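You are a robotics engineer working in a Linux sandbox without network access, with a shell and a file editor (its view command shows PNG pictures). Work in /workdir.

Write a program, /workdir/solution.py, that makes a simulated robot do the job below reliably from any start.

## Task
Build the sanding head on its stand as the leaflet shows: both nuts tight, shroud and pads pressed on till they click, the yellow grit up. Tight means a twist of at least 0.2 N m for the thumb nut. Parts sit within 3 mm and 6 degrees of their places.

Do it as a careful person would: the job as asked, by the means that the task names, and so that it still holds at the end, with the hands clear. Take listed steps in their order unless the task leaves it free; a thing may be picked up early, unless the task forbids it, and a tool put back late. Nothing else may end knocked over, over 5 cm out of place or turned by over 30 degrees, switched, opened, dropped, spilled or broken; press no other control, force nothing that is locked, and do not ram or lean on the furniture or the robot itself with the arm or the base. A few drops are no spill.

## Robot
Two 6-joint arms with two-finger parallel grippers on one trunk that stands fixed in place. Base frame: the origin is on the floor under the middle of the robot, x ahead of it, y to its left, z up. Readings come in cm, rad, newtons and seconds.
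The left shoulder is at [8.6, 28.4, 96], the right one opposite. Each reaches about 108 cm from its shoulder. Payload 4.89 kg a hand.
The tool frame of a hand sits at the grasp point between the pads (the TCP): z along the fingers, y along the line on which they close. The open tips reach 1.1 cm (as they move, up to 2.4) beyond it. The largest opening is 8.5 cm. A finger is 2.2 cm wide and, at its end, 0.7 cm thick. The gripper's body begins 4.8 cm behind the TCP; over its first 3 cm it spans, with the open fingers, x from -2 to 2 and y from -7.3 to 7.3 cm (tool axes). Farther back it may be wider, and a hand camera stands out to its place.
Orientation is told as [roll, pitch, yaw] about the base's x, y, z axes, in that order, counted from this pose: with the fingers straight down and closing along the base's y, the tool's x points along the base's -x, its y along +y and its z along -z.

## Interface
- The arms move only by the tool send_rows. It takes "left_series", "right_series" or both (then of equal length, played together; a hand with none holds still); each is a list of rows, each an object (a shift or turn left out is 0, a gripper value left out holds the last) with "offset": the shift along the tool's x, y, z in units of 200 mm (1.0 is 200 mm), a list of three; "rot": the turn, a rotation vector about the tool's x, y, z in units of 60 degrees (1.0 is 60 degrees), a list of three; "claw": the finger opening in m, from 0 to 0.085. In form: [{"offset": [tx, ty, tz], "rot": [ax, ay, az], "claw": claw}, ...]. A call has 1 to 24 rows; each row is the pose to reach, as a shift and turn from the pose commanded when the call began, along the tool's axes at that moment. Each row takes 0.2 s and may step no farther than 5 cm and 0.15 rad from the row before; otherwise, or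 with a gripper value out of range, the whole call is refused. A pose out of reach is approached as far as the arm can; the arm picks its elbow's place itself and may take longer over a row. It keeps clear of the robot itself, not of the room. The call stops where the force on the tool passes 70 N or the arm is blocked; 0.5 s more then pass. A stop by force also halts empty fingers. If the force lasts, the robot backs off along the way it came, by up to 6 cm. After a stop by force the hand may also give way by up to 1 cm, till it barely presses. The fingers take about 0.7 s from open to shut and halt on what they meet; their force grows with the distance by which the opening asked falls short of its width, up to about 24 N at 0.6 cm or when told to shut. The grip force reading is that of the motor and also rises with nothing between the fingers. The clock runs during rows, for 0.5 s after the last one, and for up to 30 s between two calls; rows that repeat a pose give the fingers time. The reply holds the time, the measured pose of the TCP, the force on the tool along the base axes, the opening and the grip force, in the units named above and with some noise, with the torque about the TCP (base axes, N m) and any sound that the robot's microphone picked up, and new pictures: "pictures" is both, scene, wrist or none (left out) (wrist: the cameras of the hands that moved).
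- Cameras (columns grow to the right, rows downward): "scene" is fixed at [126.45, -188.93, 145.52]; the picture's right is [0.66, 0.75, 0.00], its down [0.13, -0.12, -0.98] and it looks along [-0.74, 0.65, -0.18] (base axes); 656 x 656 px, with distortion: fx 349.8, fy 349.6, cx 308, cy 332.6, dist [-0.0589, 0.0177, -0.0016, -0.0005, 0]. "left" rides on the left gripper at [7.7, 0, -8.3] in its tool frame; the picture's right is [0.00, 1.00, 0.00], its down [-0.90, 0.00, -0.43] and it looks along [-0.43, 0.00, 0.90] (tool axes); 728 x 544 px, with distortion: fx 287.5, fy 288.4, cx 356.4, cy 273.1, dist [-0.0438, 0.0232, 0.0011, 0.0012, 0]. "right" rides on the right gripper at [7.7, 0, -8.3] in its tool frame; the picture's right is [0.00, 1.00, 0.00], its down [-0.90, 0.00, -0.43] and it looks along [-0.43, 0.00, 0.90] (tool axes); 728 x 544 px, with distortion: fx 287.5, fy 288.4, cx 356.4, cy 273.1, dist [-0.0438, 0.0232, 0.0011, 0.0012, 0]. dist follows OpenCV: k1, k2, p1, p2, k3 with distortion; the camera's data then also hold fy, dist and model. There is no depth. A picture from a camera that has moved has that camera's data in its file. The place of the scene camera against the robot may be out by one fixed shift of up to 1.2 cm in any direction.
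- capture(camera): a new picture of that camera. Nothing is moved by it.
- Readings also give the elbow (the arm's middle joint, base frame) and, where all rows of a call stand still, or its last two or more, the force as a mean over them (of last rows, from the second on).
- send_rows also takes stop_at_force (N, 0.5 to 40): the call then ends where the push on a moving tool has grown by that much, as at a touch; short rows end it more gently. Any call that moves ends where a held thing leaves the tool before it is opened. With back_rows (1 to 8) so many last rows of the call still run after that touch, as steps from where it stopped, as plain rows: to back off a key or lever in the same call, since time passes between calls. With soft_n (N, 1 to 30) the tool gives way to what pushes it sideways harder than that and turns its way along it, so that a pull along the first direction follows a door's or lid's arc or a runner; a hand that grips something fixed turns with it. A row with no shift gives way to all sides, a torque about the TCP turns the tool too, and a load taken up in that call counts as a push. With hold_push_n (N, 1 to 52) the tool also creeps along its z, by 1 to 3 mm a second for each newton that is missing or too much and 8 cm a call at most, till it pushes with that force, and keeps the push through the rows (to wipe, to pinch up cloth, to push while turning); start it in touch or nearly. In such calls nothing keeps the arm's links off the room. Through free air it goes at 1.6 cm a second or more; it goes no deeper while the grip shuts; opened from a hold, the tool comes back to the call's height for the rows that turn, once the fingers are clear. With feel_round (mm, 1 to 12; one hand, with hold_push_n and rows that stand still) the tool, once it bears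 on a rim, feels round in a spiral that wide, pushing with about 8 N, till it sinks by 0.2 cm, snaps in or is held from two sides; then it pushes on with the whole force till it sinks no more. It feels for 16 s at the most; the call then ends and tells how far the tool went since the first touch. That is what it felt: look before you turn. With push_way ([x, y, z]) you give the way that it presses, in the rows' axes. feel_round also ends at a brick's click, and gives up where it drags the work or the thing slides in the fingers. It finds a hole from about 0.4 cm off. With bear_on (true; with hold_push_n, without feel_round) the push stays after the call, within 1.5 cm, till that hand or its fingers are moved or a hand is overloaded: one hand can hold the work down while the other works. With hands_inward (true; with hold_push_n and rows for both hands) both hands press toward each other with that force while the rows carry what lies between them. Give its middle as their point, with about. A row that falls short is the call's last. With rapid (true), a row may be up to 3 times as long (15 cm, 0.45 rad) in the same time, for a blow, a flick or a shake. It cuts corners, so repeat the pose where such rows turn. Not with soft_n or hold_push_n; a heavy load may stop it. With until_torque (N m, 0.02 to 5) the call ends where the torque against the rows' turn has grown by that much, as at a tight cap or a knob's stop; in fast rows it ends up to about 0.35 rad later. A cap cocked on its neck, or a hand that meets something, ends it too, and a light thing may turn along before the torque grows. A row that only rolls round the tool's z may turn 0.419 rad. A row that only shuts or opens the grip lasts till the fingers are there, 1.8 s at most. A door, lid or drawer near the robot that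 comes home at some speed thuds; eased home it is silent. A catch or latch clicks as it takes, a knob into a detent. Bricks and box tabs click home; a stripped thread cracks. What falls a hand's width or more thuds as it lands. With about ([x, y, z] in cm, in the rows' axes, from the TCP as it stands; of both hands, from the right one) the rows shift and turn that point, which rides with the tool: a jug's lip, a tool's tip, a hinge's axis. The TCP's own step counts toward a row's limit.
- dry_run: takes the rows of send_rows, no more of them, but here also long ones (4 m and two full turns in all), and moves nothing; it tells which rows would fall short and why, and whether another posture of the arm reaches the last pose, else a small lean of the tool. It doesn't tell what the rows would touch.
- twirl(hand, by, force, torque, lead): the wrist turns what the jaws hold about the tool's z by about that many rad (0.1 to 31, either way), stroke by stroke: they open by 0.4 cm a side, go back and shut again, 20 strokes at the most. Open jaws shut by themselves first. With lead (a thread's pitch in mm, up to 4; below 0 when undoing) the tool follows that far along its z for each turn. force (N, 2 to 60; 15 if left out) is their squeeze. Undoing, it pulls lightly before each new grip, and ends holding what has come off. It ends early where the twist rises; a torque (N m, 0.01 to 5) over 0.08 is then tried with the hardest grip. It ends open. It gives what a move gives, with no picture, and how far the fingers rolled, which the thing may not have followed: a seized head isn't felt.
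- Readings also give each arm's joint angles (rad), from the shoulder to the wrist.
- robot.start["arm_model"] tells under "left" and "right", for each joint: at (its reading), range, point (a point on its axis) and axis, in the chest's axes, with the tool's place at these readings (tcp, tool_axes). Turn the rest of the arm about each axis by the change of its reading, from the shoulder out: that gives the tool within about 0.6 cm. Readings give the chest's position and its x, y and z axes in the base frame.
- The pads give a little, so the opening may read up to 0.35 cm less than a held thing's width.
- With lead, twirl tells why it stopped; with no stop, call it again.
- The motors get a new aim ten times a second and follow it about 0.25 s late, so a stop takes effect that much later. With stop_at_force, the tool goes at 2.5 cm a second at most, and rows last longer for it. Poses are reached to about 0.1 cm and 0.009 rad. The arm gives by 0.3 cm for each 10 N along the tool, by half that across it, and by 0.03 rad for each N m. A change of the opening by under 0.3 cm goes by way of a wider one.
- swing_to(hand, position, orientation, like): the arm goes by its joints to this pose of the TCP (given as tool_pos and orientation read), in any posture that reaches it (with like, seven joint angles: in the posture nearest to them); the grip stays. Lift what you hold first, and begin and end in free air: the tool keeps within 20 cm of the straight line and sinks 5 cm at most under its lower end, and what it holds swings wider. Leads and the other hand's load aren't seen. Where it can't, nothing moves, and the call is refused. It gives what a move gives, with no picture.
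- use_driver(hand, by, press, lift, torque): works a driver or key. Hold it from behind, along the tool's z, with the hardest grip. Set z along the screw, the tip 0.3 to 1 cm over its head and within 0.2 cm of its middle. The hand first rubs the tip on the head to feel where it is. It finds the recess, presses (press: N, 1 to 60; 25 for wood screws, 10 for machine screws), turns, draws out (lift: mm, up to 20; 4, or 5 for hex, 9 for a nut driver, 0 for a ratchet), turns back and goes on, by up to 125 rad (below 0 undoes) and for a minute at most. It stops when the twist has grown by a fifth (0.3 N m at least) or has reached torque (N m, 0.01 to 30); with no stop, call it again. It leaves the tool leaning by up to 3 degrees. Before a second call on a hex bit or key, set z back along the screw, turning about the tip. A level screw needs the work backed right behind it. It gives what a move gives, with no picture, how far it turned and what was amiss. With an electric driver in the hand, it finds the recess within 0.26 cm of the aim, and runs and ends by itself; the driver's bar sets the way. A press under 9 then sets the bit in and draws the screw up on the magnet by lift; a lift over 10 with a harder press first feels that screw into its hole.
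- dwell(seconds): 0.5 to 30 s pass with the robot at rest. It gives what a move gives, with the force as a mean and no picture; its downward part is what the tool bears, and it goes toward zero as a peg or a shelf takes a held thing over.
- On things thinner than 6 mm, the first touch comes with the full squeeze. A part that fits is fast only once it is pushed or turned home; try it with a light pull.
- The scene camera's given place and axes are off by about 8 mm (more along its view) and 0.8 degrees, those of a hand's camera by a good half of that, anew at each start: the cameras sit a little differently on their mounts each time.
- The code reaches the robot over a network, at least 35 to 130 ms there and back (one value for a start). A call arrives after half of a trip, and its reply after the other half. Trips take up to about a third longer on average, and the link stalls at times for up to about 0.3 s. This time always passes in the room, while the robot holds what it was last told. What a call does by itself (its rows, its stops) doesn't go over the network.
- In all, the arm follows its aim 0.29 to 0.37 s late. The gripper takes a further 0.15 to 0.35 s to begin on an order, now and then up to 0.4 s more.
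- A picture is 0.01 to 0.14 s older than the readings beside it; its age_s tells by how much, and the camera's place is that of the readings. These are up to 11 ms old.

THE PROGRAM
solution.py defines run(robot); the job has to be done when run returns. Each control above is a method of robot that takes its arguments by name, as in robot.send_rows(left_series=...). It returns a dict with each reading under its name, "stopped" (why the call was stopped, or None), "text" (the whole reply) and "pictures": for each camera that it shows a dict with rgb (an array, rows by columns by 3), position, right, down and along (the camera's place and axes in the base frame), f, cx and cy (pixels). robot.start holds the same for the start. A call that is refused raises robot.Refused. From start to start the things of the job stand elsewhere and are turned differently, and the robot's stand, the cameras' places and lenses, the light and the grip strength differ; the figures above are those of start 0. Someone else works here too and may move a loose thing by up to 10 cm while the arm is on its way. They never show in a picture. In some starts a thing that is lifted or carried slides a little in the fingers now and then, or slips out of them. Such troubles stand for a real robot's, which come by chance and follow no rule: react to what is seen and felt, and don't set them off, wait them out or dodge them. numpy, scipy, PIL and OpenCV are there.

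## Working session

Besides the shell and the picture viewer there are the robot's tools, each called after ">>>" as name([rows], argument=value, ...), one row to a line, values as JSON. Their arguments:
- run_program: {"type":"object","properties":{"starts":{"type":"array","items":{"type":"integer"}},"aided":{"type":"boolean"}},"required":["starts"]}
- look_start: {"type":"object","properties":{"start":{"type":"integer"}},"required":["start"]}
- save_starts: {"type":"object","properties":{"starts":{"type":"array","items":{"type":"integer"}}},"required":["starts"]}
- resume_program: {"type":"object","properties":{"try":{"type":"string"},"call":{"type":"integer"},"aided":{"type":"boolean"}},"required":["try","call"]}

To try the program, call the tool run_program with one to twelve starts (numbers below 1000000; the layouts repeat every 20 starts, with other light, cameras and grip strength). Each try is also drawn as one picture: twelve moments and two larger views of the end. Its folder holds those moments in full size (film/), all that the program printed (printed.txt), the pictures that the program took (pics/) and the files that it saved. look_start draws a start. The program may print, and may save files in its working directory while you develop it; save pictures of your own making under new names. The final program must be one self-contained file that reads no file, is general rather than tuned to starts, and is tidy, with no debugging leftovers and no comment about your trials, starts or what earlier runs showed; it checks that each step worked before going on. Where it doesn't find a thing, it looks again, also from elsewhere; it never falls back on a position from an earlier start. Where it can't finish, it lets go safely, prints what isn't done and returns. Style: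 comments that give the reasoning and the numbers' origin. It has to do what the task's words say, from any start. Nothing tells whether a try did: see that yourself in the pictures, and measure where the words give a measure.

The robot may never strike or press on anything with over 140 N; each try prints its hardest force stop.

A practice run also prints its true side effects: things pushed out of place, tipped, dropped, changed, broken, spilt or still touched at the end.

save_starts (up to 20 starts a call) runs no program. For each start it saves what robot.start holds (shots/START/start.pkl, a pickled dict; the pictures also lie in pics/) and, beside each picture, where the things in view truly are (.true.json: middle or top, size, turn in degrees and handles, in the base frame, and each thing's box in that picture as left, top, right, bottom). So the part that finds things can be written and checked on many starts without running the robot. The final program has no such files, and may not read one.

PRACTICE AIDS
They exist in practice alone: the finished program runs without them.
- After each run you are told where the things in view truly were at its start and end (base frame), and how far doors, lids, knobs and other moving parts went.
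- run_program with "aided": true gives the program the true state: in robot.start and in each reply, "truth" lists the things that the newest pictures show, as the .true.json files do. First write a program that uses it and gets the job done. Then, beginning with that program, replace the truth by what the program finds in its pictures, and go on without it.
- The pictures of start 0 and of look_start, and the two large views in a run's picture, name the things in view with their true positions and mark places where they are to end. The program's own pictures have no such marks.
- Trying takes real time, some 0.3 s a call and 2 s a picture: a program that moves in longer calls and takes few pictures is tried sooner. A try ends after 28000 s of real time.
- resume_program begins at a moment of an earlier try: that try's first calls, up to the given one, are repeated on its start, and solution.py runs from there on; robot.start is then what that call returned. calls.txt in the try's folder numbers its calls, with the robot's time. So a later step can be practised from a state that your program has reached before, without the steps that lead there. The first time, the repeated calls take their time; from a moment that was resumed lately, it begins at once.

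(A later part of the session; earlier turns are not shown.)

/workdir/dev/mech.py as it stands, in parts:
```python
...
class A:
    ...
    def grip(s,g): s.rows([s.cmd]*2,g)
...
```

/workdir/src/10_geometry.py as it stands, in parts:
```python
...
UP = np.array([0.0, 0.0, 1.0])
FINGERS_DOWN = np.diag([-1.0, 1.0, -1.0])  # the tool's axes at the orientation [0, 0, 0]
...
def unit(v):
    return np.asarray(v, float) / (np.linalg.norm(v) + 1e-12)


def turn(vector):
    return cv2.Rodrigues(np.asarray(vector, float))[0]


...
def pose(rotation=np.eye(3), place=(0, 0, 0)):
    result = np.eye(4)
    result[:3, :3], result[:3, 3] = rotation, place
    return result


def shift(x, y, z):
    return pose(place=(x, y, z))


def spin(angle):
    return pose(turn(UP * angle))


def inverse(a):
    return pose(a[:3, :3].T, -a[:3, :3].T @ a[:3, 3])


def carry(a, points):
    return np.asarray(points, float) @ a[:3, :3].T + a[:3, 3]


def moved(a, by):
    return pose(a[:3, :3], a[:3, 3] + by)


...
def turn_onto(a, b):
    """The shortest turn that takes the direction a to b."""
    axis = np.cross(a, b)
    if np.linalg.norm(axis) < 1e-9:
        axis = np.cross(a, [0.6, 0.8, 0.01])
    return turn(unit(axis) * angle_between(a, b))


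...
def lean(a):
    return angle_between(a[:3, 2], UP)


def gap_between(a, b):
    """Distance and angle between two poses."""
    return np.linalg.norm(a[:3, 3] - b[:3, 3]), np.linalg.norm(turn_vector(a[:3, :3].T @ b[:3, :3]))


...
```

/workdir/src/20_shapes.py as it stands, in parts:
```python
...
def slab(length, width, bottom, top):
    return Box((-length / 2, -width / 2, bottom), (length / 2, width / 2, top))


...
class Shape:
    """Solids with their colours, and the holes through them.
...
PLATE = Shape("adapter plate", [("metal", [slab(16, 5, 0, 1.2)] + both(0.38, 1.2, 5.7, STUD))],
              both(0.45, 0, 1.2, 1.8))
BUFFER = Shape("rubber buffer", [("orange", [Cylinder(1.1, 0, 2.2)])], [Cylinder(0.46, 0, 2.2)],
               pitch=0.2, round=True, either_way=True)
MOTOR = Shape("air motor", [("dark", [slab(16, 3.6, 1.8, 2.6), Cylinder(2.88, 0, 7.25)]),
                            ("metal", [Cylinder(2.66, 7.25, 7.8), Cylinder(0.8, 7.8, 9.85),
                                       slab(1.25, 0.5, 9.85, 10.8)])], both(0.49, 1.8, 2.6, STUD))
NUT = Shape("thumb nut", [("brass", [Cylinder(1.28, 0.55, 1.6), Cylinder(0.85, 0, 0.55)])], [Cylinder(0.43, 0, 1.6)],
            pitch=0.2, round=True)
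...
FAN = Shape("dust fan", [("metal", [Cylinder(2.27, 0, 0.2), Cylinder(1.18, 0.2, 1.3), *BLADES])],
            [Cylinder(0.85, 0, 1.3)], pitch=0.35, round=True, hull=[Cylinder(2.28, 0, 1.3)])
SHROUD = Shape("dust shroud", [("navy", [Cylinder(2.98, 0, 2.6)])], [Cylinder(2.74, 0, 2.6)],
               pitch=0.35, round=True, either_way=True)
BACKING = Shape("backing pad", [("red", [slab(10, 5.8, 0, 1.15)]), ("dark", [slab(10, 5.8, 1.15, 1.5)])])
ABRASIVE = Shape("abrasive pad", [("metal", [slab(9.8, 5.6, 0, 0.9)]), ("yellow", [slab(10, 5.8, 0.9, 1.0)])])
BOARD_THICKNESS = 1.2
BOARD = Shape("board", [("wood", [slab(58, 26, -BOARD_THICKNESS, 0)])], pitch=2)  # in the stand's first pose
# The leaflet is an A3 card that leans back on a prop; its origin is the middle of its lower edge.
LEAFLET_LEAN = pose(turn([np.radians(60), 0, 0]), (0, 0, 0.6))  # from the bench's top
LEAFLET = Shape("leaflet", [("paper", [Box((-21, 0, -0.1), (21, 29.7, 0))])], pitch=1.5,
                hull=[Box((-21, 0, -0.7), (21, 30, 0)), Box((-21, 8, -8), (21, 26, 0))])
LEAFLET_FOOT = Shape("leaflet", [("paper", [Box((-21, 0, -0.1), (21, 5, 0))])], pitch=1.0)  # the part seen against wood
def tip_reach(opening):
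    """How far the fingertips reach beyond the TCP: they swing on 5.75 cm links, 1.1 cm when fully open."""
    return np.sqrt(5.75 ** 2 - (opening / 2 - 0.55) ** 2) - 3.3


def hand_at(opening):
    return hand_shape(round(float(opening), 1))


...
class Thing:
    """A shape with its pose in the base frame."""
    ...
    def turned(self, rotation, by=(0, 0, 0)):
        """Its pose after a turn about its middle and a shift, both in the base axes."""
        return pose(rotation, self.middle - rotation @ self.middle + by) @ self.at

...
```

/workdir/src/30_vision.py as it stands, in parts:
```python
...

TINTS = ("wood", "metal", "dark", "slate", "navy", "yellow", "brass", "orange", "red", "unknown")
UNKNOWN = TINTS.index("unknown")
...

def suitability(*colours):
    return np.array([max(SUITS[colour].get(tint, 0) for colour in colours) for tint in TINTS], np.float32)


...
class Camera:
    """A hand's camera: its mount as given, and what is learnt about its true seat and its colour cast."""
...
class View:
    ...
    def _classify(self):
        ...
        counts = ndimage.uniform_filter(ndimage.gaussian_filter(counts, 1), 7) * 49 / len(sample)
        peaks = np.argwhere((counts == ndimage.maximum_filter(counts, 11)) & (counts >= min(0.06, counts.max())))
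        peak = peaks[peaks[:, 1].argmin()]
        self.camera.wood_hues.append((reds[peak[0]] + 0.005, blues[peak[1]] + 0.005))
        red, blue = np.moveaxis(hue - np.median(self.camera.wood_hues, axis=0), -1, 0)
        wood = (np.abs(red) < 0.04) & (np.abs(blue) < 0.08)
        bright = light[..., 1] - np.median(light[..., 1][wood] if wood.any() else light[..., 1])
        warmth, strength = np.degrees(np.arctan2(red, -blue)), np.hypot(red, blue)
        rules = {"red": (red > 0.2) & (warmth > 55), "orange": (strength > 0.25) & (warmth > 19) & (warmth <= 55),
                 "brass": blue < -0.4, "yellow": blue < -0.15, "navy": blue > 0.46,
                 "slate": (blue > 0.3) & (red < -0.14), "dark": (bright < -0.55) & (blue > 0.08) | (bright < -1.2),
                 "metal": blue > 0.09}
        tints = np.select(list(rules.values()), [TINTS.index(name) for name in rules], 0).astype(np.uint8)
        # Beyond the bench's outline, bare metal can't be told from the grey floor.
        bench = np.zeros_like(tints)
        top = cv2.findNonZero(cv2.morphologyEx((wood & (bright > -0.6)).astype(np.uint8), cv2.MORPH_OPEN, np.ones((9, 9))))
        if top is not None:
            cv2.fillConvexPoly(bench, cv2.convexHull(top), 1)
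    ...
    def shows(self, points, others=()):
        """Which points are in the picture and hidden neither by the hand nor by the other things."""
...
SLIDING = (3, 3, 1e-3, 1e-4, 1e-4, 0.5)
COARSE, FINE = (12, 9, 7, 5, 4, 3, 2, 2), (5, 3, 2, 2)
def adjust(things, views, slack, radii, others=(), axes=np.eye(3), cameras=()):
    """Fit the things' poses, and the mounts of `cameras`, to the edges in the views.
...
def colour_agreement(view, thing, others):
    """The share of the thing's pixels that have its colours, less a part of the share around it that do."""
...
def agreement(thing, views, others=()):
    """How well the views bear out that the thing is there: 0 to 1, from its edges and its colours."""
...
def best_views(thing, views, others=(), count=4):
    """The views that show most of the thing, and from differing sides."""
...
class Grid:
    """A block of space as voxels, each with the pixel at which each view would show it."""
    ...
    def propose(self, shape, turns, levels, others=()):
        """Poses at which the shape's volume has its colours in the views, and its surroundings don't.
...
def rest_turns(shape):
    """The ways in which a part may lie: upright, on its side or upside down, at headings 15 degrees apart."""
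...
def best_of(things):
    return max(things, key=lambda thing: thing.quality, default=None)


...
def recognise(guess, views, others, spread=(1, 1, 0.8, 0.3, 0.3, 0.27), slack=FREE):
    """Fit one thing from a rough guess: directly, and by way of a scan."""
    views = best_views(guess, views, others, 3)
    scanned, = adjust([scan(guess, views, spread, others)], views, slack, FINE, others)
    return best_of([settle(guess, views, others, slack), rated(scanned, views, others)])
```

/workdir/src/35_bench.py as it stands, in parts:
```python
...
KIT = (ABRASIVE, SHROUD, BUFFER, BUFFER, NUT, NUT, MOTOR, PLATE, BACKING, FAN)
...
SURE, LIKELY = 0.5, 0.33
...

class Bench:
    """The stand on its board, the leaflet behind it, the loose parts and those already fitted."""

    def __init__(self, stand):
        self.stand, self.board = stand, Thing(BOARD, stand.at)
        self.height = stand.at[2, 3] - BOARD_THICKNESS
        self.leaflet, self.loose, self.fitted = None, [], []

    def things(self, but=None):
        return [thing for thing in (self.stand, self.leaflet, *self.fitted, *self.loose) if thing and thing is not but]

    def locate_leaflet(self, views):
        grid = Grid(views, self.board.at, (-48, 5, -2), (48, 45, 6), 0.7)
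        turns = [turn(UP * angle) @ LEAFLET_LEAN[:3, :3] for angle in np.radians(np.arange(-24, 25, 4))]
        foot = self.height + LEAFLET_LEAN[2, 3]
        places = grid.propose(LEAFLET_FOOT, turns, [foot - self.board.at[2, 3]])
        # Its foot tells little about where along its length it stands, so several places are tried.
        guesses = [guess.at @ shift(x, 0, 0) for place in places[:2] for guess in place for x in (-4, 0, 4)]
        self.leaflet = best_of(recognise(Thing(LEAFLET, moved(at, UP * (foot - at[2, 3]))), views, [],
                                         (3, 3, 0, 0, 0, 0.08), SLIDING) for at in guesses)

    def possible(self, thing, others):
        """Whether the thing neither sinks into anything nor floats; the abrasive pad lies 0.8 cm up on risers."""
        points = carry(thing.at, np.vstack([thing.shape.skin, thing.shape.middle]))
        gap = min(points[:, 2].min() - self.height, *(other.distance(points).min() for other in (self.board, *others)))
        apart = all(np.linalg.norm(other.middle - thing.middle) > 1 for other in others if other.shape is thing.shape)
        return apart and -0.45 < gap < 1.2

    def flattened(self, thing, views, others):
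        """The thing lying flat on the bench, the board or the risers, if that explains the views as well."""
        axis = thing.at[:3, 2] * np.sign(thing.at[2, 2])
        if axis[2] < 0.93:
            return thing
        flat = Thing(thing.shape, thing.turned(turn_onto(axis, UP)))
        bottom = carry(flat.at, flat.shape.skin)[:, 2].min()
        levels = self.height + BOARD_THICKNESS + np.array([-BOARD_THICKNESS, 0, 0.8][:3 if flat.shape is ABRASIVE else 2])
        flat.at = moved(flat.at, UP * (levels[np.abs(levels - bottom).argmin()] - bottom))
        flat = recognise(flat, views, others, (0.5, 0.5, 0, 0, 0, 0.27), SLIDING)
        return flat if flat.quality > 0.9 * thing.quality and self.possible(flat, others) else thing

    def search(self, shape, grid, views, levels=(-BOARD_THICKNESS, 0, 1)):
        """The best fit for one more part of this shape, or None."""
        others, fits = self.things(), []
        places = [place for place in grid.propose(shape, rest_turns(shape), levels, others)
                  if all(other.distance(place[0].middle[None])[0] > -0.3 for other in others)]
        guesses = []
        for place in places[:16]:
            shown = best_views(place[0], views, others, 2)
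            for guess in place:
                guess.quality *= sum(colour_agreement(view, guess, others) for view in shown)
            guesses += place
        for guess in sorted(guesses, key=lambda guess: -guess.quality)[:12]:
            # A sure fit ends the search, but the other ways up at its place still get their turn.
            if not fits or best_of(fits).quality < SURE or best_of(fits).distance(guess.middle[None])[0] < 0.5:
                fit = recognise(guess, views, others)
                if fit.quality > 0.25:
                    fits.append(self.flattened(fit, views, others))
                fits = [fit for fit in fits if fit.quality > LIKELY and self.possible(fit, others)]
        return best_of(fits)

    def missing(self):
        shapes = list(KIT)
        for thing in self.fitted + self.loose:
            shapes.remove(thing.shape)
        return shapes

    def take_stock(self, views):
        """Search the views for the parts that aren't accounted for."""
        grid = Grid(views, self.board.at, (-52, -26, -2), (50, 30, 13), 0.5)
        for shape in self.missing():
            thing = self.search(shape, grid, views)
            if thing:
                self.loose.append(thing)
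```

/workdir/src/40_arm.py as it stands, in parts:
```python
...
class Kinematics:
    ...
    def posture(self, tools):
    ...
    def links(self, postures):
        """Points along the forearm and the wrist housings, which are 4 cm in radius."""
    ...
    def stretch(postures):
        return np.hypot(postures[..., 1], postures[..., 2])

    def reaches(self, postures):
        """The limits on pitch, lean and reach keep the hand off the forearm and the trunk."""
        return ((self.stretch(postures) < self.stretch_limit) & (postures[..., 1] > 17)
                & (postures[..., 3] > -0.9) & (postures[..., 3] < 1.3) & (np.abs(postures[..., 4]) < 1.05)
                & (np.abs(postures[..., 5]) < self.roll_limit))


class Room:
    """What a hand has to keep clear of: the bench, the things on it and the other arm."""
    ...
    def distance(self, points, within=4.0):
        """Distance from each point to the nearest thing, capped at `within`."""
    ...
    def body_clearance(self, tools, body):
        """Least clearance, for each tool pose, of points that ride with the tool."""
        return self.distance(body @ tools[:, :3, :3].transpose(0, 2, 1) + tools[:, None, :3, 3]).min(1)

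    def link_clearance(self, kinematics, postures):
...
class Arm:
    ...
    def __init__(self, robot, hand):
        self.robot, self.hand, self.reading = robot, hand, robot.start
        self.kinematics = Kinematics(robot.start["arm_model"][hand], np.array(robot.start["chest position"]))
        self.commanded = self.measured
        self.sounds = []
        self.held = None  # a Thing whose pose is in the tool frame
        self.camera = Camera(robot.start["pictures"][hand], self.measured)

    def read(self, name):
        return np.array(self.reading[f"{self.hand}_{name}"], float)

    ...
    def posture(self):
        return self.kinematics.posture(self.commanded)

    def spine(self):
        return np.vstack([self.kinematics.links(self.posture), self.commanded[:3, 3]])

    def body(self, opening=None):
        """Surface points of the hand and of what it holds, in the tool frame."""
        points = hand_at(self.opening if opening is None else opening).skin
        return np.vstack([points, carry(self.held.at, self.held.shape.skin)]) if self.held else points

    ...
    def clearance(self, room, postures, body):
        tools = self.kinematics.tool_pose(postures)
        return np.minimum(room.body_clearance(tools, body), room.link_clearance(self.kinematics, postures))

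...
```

```bash
cd /workdir; python3 - <<'EOF'
p='src/30_vision.py'; s=open(p).read()
s=s.replace('''"orange", "red", "unknown")''','''"orange", "red", "glare", "unknown")''')
a=s.index('SUITS = '); b=s.index('def suitability')
s=s[:a]+'''SUITS = {"metal": {"metal": 1, "glare": 1, "dark": 0.7, "slate": 0.5, "unknown": 0.4}, "dark": {"dark": 1, "metal": 0.3},
         "brass": {"brass": 1, "glare": 0.9, "yellow": 0.6}, "yellow": {"yellow": 1, "glare": 0.5},
         "orange": {"orange": 1, "red": 0.4}, "red": {"red": 1, "dark": 0.6}, "slate": {"slate": 1}, "navy": {"navy": 1},
         "paper": {**dict.fromkeys(TINTS[1:], 0.4), "metal": 1, "glare": 1}}


'''+s[b:]
s=s.replace('''        rules = {"red": (red > 0.2)''','''        rules = {"glare": self.smooth[..., :2].min(2) > 246, "red": (red > 0.2)''')
s=s.replace('''(warmth > 55), "orange":''','''(warmth > 55),
                 "orange":''')
open(p,'w').write(s)

p='src/35_bench.py'; s=open(p).read()
a=s.index('class Bench:')
s=s[:a]+'''class Bench:
    """The stand on its board, the leaflet behind it, the loose parts and those already fitted."""

    def __init__(self, stand):
        self.stand, self.board = stand, Thing(BOARD, stand.at)
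        self.height = stand.at[2, 3] - BOARD_THICKNESS
        self.leaflet, self.loose, self.fitted = None, [], []

    @property
    def head(self):
        return [self.stand, *self.fitted]

    def things(self, but=None):
        return [thing for thing in (*self.head, self.leaflet, *self.loose) if thing and thing is not but]

    def locate_leaflet(self, views):
        grid = Grid(views, self.board.at, (-48, 5, -2), (48, 45, 6), 0.7)
        turns = [turn(UP * angle) @ LEAFLET_LEAN[:3, :3] for angle in np.radians(np.arange(-24, 25, 4))]
        foot = self.height + LEAFLET_LEAN[2, 3]
        places = grid.propose(LEAFLET_FOOT, turns, [foot - self.board.at[2, 3]])
        # Its foot tells little about where along its length it stands, so several places are tried.
        guesses = [guess.at @ shift(x, 0, 0) for place in places[:2] for guess in place for x in (-4, 0, 4)]
        fits = [recognise(Thing(LEAFLET, moved(at, UP * (foot - at[2, 3]))), views, [], (3, 3, 0, 0, 0, 0.08), SLIDING)
                for at in guesses]
        return best_of(fit for fit in fits if fit.quality > LIKELY)

    def possible(self, thing, others):
        """Whether the thing neither sinks into anything nor floats; the abrasive pad lies 0.8 cm up on risers."""
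        points = carry(thing.at, np.vstack([thing.shape.skin, thing.shape.middle]))
        gap = min(points[:, 2].min() - self.height, *(other.distance(points).min() for other in (self.board, *others)))
        apart = all(np.linalg.norm(other.middle - thing.middle) > 1 for other in others if other.shape is thing.shape)
        return apart and -0.5 < gap < (1.3 if thing.shape is ABRASIVE else 0.6)

    def flattened(self, thing, views, others):
        """The thing lying flat on the bench, the board or the risers, if that explains the views as well."""
        if thing.shape.either_way and thing.at[2, 2] < 0:
            thing.at = thing.at @ pose(turn([np.pi, 0, 0]), UP * thing.shape.height)
        axis = thing.at[:3, 2] * np.sign(thing.at[2, 2])
        if axis[2] < 0.93:
            return thing
        flat = Thing(thing.shape, thing.turned(turn_onto(axis, UP)))
        bottom = carry(flat.at, flat.shape.skin)[:, 2].min()
        levels = self.height + BOARD_THICKNESS + np.array([-BOARD_THICKNESS, 0, 0.8][:3 if flat.shape is ABRASIVE else 2])
        flat.at = moved(flat.at, UP * (levels[np.abs(levels - bottom).argmin()] - bottom))
        flat = recognise(flat, views, others, (0.5, 0.5, 0, 0, 0, 0.27), SLIDING)
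        return flat if flat.quality > 0.9 * thing.quality and self.possible(flat, others) else thing

    def search(self, shape, grid, views, levels):
        """The best fit for one more part of this shape, or None."""
        others, fits, guesses = self.things(), [], []
        places = [place for place in grid.propose(shape, rest_turns(shape), levels, others)
                  if all(other.distance(place[0].middle[None])[0] > -0.3 for other in others)]
        for place in places[:16]:
            shown = best_views(place[0], views, others, 2)
            for guess in place:
                guess.quality *= sum(colour_agreement(view, guess, others) for view in shown)
            guesses += place
        for guess in sorted(guesses, key=lambda guess: -guess.quality)[:12]:
            # A sure fit ends the search, but the other ways up at its place still get their turn.
            if not fits or best_of(fits).quality < SURE or best_of(fits).distance(guess.middle[None])[0] < 0.5:
                fit = recognise(guess, views, others)
                if fit.quality > 0.25:
                    fits.append(self.flattened(fit, views, others))
                fits = [fit for fit in fits if fit.quality > LIKELY and self.possible(fit, others)]
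        return best_of(fits)

    def missing(self):
        shapes = list(KIT)
        for thing in self.fitted + self.loose:
            shapes.remove(thing.shape)
        return shapes

    def take_stock(self, views):
        """Strike off the parts that the views show to be gone, and search them for all that are missing."""
        for part in list(self.loose):
            others = self.things(but=part)
            shown = [view for view in views if view.shows(carry(part.at, part.shape.core), others).mean() > 0.8]
            if shown and max(agreement(part, [view], others) for view in shown) < 0.2:
                self.loose.remove(part)
        # A part that has fallen may also lie somewhere on the head.
        top = max(thing.at[2, 3] + thing.shape.height for thing in self.head) - self.board.at[2, 3]
        for low, high, levels in (((-52, -26, -2), (50, 30, 13), (-BOARD_THICKNESS, 0, 1)),
                                  ((-14, -11, 0), (14, 11, top + 11), np.arange(1.2, top + 0.5))):
            grid = Grid(views, self.board.at, low, high, 0.5) if self.missing() else None
            for shape in self.missing():
                part = self.search(shape, grid, views, levels)
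                if part:
                    self.loose.append(part)

    def confirm(self, part, views):
        """Refit a loose part in close views. Tells whether the last of them still shows it there."""
        others = self.things(but=part)
        fit = recognise(part, views, others, (0.8, 0.8, 0.4, 0.15, 0.15, 0.27), (1, 1, 0.4, 0.15, 0.15, 0.3))
        fit = self.flattened(fit, views, others)
        there = min(fit.quality, agreement(fit, views[-1:], others) + 0.05) > LIKELY
        if there:
            part.at, part.quality = fit.at, fit.quality
        return there

    def measure_head(self, views, held=()):
        """Refit the stand and the parts on it, which have play. Tells whether the stand was seen there."""
        others = [self.leaflet, *self.loose, *held]
        there = agreement(self.stand, views, others + self.fitted) > 0.25
        if not there:
            stand = recognise(self.stand, views, others + self.fitted, (1.5, 1.5, 0, 0, 0, 0.2), SLIDING)
            there = stand.quality > LIKELY
            if not there:
                return False
            self.move_head(stand.at)
        for thing, fit in zip(self.head, adjust(self.head, views, (0.1, 0.1, 1e-3, 1e-4, 1e-4, 0.02), FINE, others)):
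            thing.at = fit.at
        return True

    def move_head(self, at):
        motion = at @ inverse(self.stand.at)
        for thing in self.head:
            thing.at = motion @ thing.at
'''
open(p,'w').write(s)
EOF
cat > src/50_grips.py <<'EOF'


# ----------------------------------------------------------------------------------------------
# Choosing a hand, a grip and a place
# ----------------------------------------------------------------------------------------------

# Each part's width between the pads, the height of the middle of the faces that they grip, and the
# height of the fingertips in a straight grip. The tips are as low as the part's seat lets them be.
Handling = collections.namedtuple("Handling", "width band tips")
HANDLING = {PLATE: Handling(5.0, 0.6, 0.25), BUFFER: Handling(2.2, 1.1, 0.6), MOTOR: Handling(5.8, 5.3, 4.6),
            NUT: Handling(2.55, 1.05, 0.55), FAN: Handling(4.5, 0.65, 0.2), SHROUD: Handling(5.95, 1.3, 0.7),
            BACKING: Handling(5.8, 0.75, 0.25), ABRASIVE: Handling(5.8, 0.5, 0.1)}
JAW_PLAY = 1.5  # the jaws open this much wider than the part
TWIST = np.pi / 4  # how far the hand swings to either side when it turns a nut


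def standoff(shape):
    """From this far back along the fingers, their tips are well above the part."""
    return max(4.5, shape.height - HANDLING[shape].tips + 1.5)


def grips_of(part, straight):
    """Tool poses that grip the part, and what each costs.

    A straight grip has the fingers along the part's axis. The others are pitched about the line
    between the pads, to reach a part that lies on its side or far away.
    """
    width, band, tips = HANDLING[part.shape]
    frame, axis = part.at[:3, :3], part.at[:3, 2]
    if part.shape.round:  # begin with the pads level
        frame = turn_onto(UP, axis) @ turn(UP * np.arctan2(axis[1], axis[0]) * (lean(part.at) > 0.15))
    yaws = np.arange(24) * np.pi / 12 if part.shape.round or part.shape is MOTOR else (0, np.pi)
    pitches = [0] if straight else np.radians(np.arange(-180, 180, 10))
    depths = (band - tips, band - tips - 0.2) if straight else (1.2, 0.8, 0.4)
    tools, costs = [], []
    for yaw, pitch, depth in itertools.product(yaws, pitches, depths):
        rotation = frame @ turn(UP * yaw) @ turn([0, pitch, 0]) @ FINGERS_DOWN
        # Pads on a slope would push the part away as they close.
        if rotation[2, 2] < -0.5 and (straight or abs(rotation[2, 1]) < 0.3):
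            tools.append(pose(rotation, carry(part.at, UP * band) + rotation[:, 2] * (depth - tip_reach(width))))
            # With the motor's ears across the pads, the camera looks down through one of their holes.
            costs.append(2 * (depths[0] - depth) + (0.5 * abs(np.sin(yaw)) if part.shape is MOTOR else 0))
    return np.reshape(tools, (-1, 4, 4)), np.array(costs)


class Planner:
    """Rates tool poses by reach and clearance, and picks the best."""

    def __init__(self, bench, arms):
        self.bench, self.arms = bench, arms

    def room(self, arm, but=None, floor=0.0):
        """What the arm has to keep clear of; `floor` raises the bench, for loose parts that may have been moved."""
        other, = (other for other in self.arms if other is not arm)
        spine = np.vstack([other.kinematics.links(other.kinematics.posture(other.home)), other.home[:3, 3]])
        return Room(self.bench.height + floor, [self.bench.board, *self.bench.things(but)], spine)

    def appraise(self, arm, tools, shape, but=None, back=4.0, twists=(0,)):
        """The cost of gripping or letting go at each of the poses; infinite where it can't be done."""
        width = HANDLING[shape].width
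        stations = [spin(twist) for twist in twists] + [shift(0, 0, -way) for way in (back / 3, 2 * back / 3, back)]
        postures = arm.kinematics.posture(tools[:, None] @ stations)
        costs = np.where(arm.kinematics.reaches(postures).all(1), 0.0, np.inf)
        costs += (np.arccos(np.clip(-tools[:, 2, 2], -1, 1)) + 0.06 * np.abs(postures[:, 0, 5]) ** 2
                  + 0.08 * np.maximum(arm.kinematics.stretch(postures[:, -1]) - arm.kinematics.stretch_limit + 8, 0))
        room, opened = self.room(arm, but), hand_at(width + JAW_PLAY).skin
        body = np.vstack([opened, hand_at(width).skin[hand_at(width).skin[:, 2] > -2]])
        # The bench and the head are known to 0.1 cm, and the fingertips have to come that near. The
        # other things are known less well, and any room to spare is welcome.
        close = Room(room.bench_height, [Thing(BOARD_WITH_MARGIN, self.bench.board.at), *self.bench.head], None)
        loose = Room(-np.inf, [thing for thing in room.things if thing is self.bench.leaflet or thing in self.bench.loose], None)
        for i, station in enumerate(stations):
            live = np.flatnonzero(costs < np.inf)
            if len(live):
                near, spare = (space.body_clearance(tools[live] @ station, body) for space in (close, loose))
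                clear = (near > 0.05) & (spare > 0.3) & (room.link_clearance(arm.kinematics, postures[live, i]) > 0.5)
                if but and i == 0:
                    clear &= Room(-np.inf, [but], None).body_clearance(tools[live], opened) > 0.1
                costs[live] += np.where(clear, np.maximum(1.5 - spare, 0) / len(stations) * 2, np.inf)
        return costs

    def best_place(self, arm, held, places, but=None, roll=None):
        """The cost and the tool pose of the best of the places for a part that is held like this."""
        poses, costs, back, twists = places(held)
        tools = np.array(poses) @ inverse(held.at)
        postures = arm.kinematics.posture(tools)
        costs = costs + 0.15 * np.abs(postures[:, 5] - (arm.posture[5] if roll is None else roll))
        order = np.argsort(np.where(arm.kinematics.reaches(postures) & (tools[:, 2, 2] < -0.4), costs, np.inf))[:48]
        costs = costs[order] + self.appraise(arm, tools[order], held.shape, but, back, twists)
        return costs.min(), tools[order[costs.argmin()]]

    def best_grip(self, part, straight, places, active, shunned):
        """The arm and the tool pose with which to take the part to one of the places, or None."""
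        tools, grip_costs = grips_of(part, straight)
        best, least = None, np.inf
        for arm in self.arms if len(tools) else ():
            costs = grip_costs + self.appraise(arm, tools, part.shape, part, standoff(part.shape))
            for i in np.flatnonzero(costs < np.inf):
                costs[i] += sum(1.5 * max(1 - np.arccos(min(abs(tools[i, :3, 1] @ failed[:3, 1]), 1)), 0)
                                for failed in shunned if gap_between(failed, tools[i])[0] < 3)
                costs[i] += 0.15 * gap_between(arm.commanded, tools[i])[1] if arm is active else 0.8
            for i in np.argsort(costs)[:25]:
                if costs[i] < least:
                    held = Thing(part.shape, inverse(tools[i]) @ part.at)
                    cost = costs[i] + self.best_place(arm, held, places, part, arm.kinematics.posture(tools[i])[5])[0]
                    if cost < least:
                        best, least = (arm, tools[i]), cost
        return best

    def rests(self, part):
        """Free places on the board to set the part down, as a function of how it is held.

        It is to stand upright. One that is upside down may be left on its side, or leaning so far
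        that it falls the right way up.
        """
        grid = np.array([(u, v, 0.5) for u in range(-25, 26, 2) for v in range(-9, 10, 2)])
        spots = carry(self.bench.board.at, grid)
        free = Room(-np.inf, self.bench.things(but=part), None).distance(spots, 14)
        free = np.minimum(free, min(part.shape.reach, 5) + 5) - 0.02 * np.linalg.norm(spots[:, :2], axis=1)
        chosen = []
        for i in np.argsort(-free):
            if len(chosen) < 4 and all(np.linalg.norm(grid[i] - grid[j]) > 7 for j in chosen):
                chosen.append(i)
        tilts = {0: 0, np.pi: 0} if part.shape.either_way else {0: 0}
        if lean(part.at) > 1.9 and not part.shape.either_way:
            tilts.update({1.1: 3, -1.1: 3, np.pi / 2: 4, -np.pi / 2: 4})
        others = Room(-np.inf, self.bench.things(but=part), None)

        def places(held):
            poses, costs = [], []
            for (tilt, cost), yaw, i in itertools.product(tilts.items(), np.arange(12) * np.pi / 6, chosen):
                # The line between the pads stays level.
                line = held.at[1, :3] * [1, 1, 0]
                rotation = turn(UP * yaw) @ turn(unit(line) * tilt)
                points = (held.shape.skin - held.shape.middle) @ rotation.T
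                middle = np.r_[spots[i, :2], self.bench.board.at[2, 3] - points[:, 2].min()]
                if others.distance(points[::3] + middle).min() > 1:
                    poses.append(pose(rotation, middle - rotation @ held.shape.middle))
                    costs.append(cost + 0.3 * (free[chosen[0]] - free[i]))
            return poses or [np.eye(4)], np.array(costs or [np.inf]), 4.0, (0,)
        return places

    def vantage(self, arm, target, distance, near, eyes):
        """Clear tool poses from which the arm's camera sees the target, with their costs, the best first.

        They should be close to the pose `near`, and see the target from other sides than `eyes` did.
        """
        sight = unit([-0.2, 0, 1])  # in the tool's axes: the middle of the picture's part above the fingers
        tilts = [np.eye(3)] + [turn(tilt * np.array([np.cos(way), np.sin(way), 0]))
                               for tilt in (0.3, 0.6, 0.9) for way in np.arange(8) * np.pi / 4]
        rotations = [tilt @ turn(UP * yaw) @ FINGERS_DOWN for tilt in tilts for yaw in np.arange(12) * np.pi / 6]
        tools = np.array([pose(rotation, target - rotation @ (arm.camera.mount[:3, 3] + distance * sight))
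                          for rotation in rotations])
        postures, room = arm.kinematics.posture(tools), self.room(arm, floor=3)
        sights = tools[:, :3, :3] @ sight
        costs = (0.4 * np.abs(postures - arm.kinematics.posture(near))[:, 3:].sum(1) + 2 * (1 + sights[:, 2])
                 + sum(4 * np.maximum(0.5 - np.arccos(np.clip(sights @ unit(target - eye), -1, 1)), 0) for eye in eyes))
        # The line of sight mustn't pass through anything but what lies at the target.
        lines = target - sights[:, None] * np.arange(4, distance)[:, None]
        around = Room(-np.inf, [thing for thing in room.things if thing.distance(target[None])[0] > 0.5], None)
        costs += 3 * (around.distance(lines).min(1) < 0.8)
        order = [i for i in np.argsort(costs) if arm.kinematics.reaches(postures[i])][:60]
        clear = arm.clearance(room, postures[order], arm.body()) > 2 if order else []
        return [(costs[i], tools[i]) for i, free in zip(order, clear) if free]
EOF
python3 - <<'EOF'
p='/workdir/src/20_shapes.py'; s=open(p).read()
s=s.replace('''# The leaflet is an A3''','''BOARD_WITH_MARGIN = Shape("board", [("wood", [slab(58.6, 26.6, -BOARD_THICKNESS, 0)])], pitch=2)
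# The leaflet is an A3''')
open(p,'w').write(s)
p='/workdir/src/40_arm.py'; s=open(p).read()
s=s.replace('''        self.camera = Camera(robot.start["pictures"][hand], self.measured)
''','''        self.camera = Camera(robot.start["pictures"][hand], self.measured)
        self.home = pose(FINGERS_DOWN, (38, 52 if hand == "left" else -52, 108))  # out of the other arm's way
''')
a=s.index('    def spine(self)'); b=s.index('    def body(self')
s=s[:a]+'''    def spine(self, tool):
        return np.vstack([self.kinematics.links(self.kinematics.posture(tool)), tool[:3, 3]])

'''+s[b:]
open(p,'w').write(s)
p='/workdir/src/50_grips.py'; s=open(p).read()
s=s.replace('''        spine = np.vstack([other.kinematics.links(other.kinematics.posture(other.home)), other.home[:3, 3]])
        return Room(self.bench.height + floor, [self.bench.board, *self.bench.things(but)], spine)''','''        return Room(self.bench.height + floor, [self.bench.board, *self.bench.things(but)], other.spine(other.home))''')
open(p,'w').write(s)
EOF
```

```text
(no output)
```

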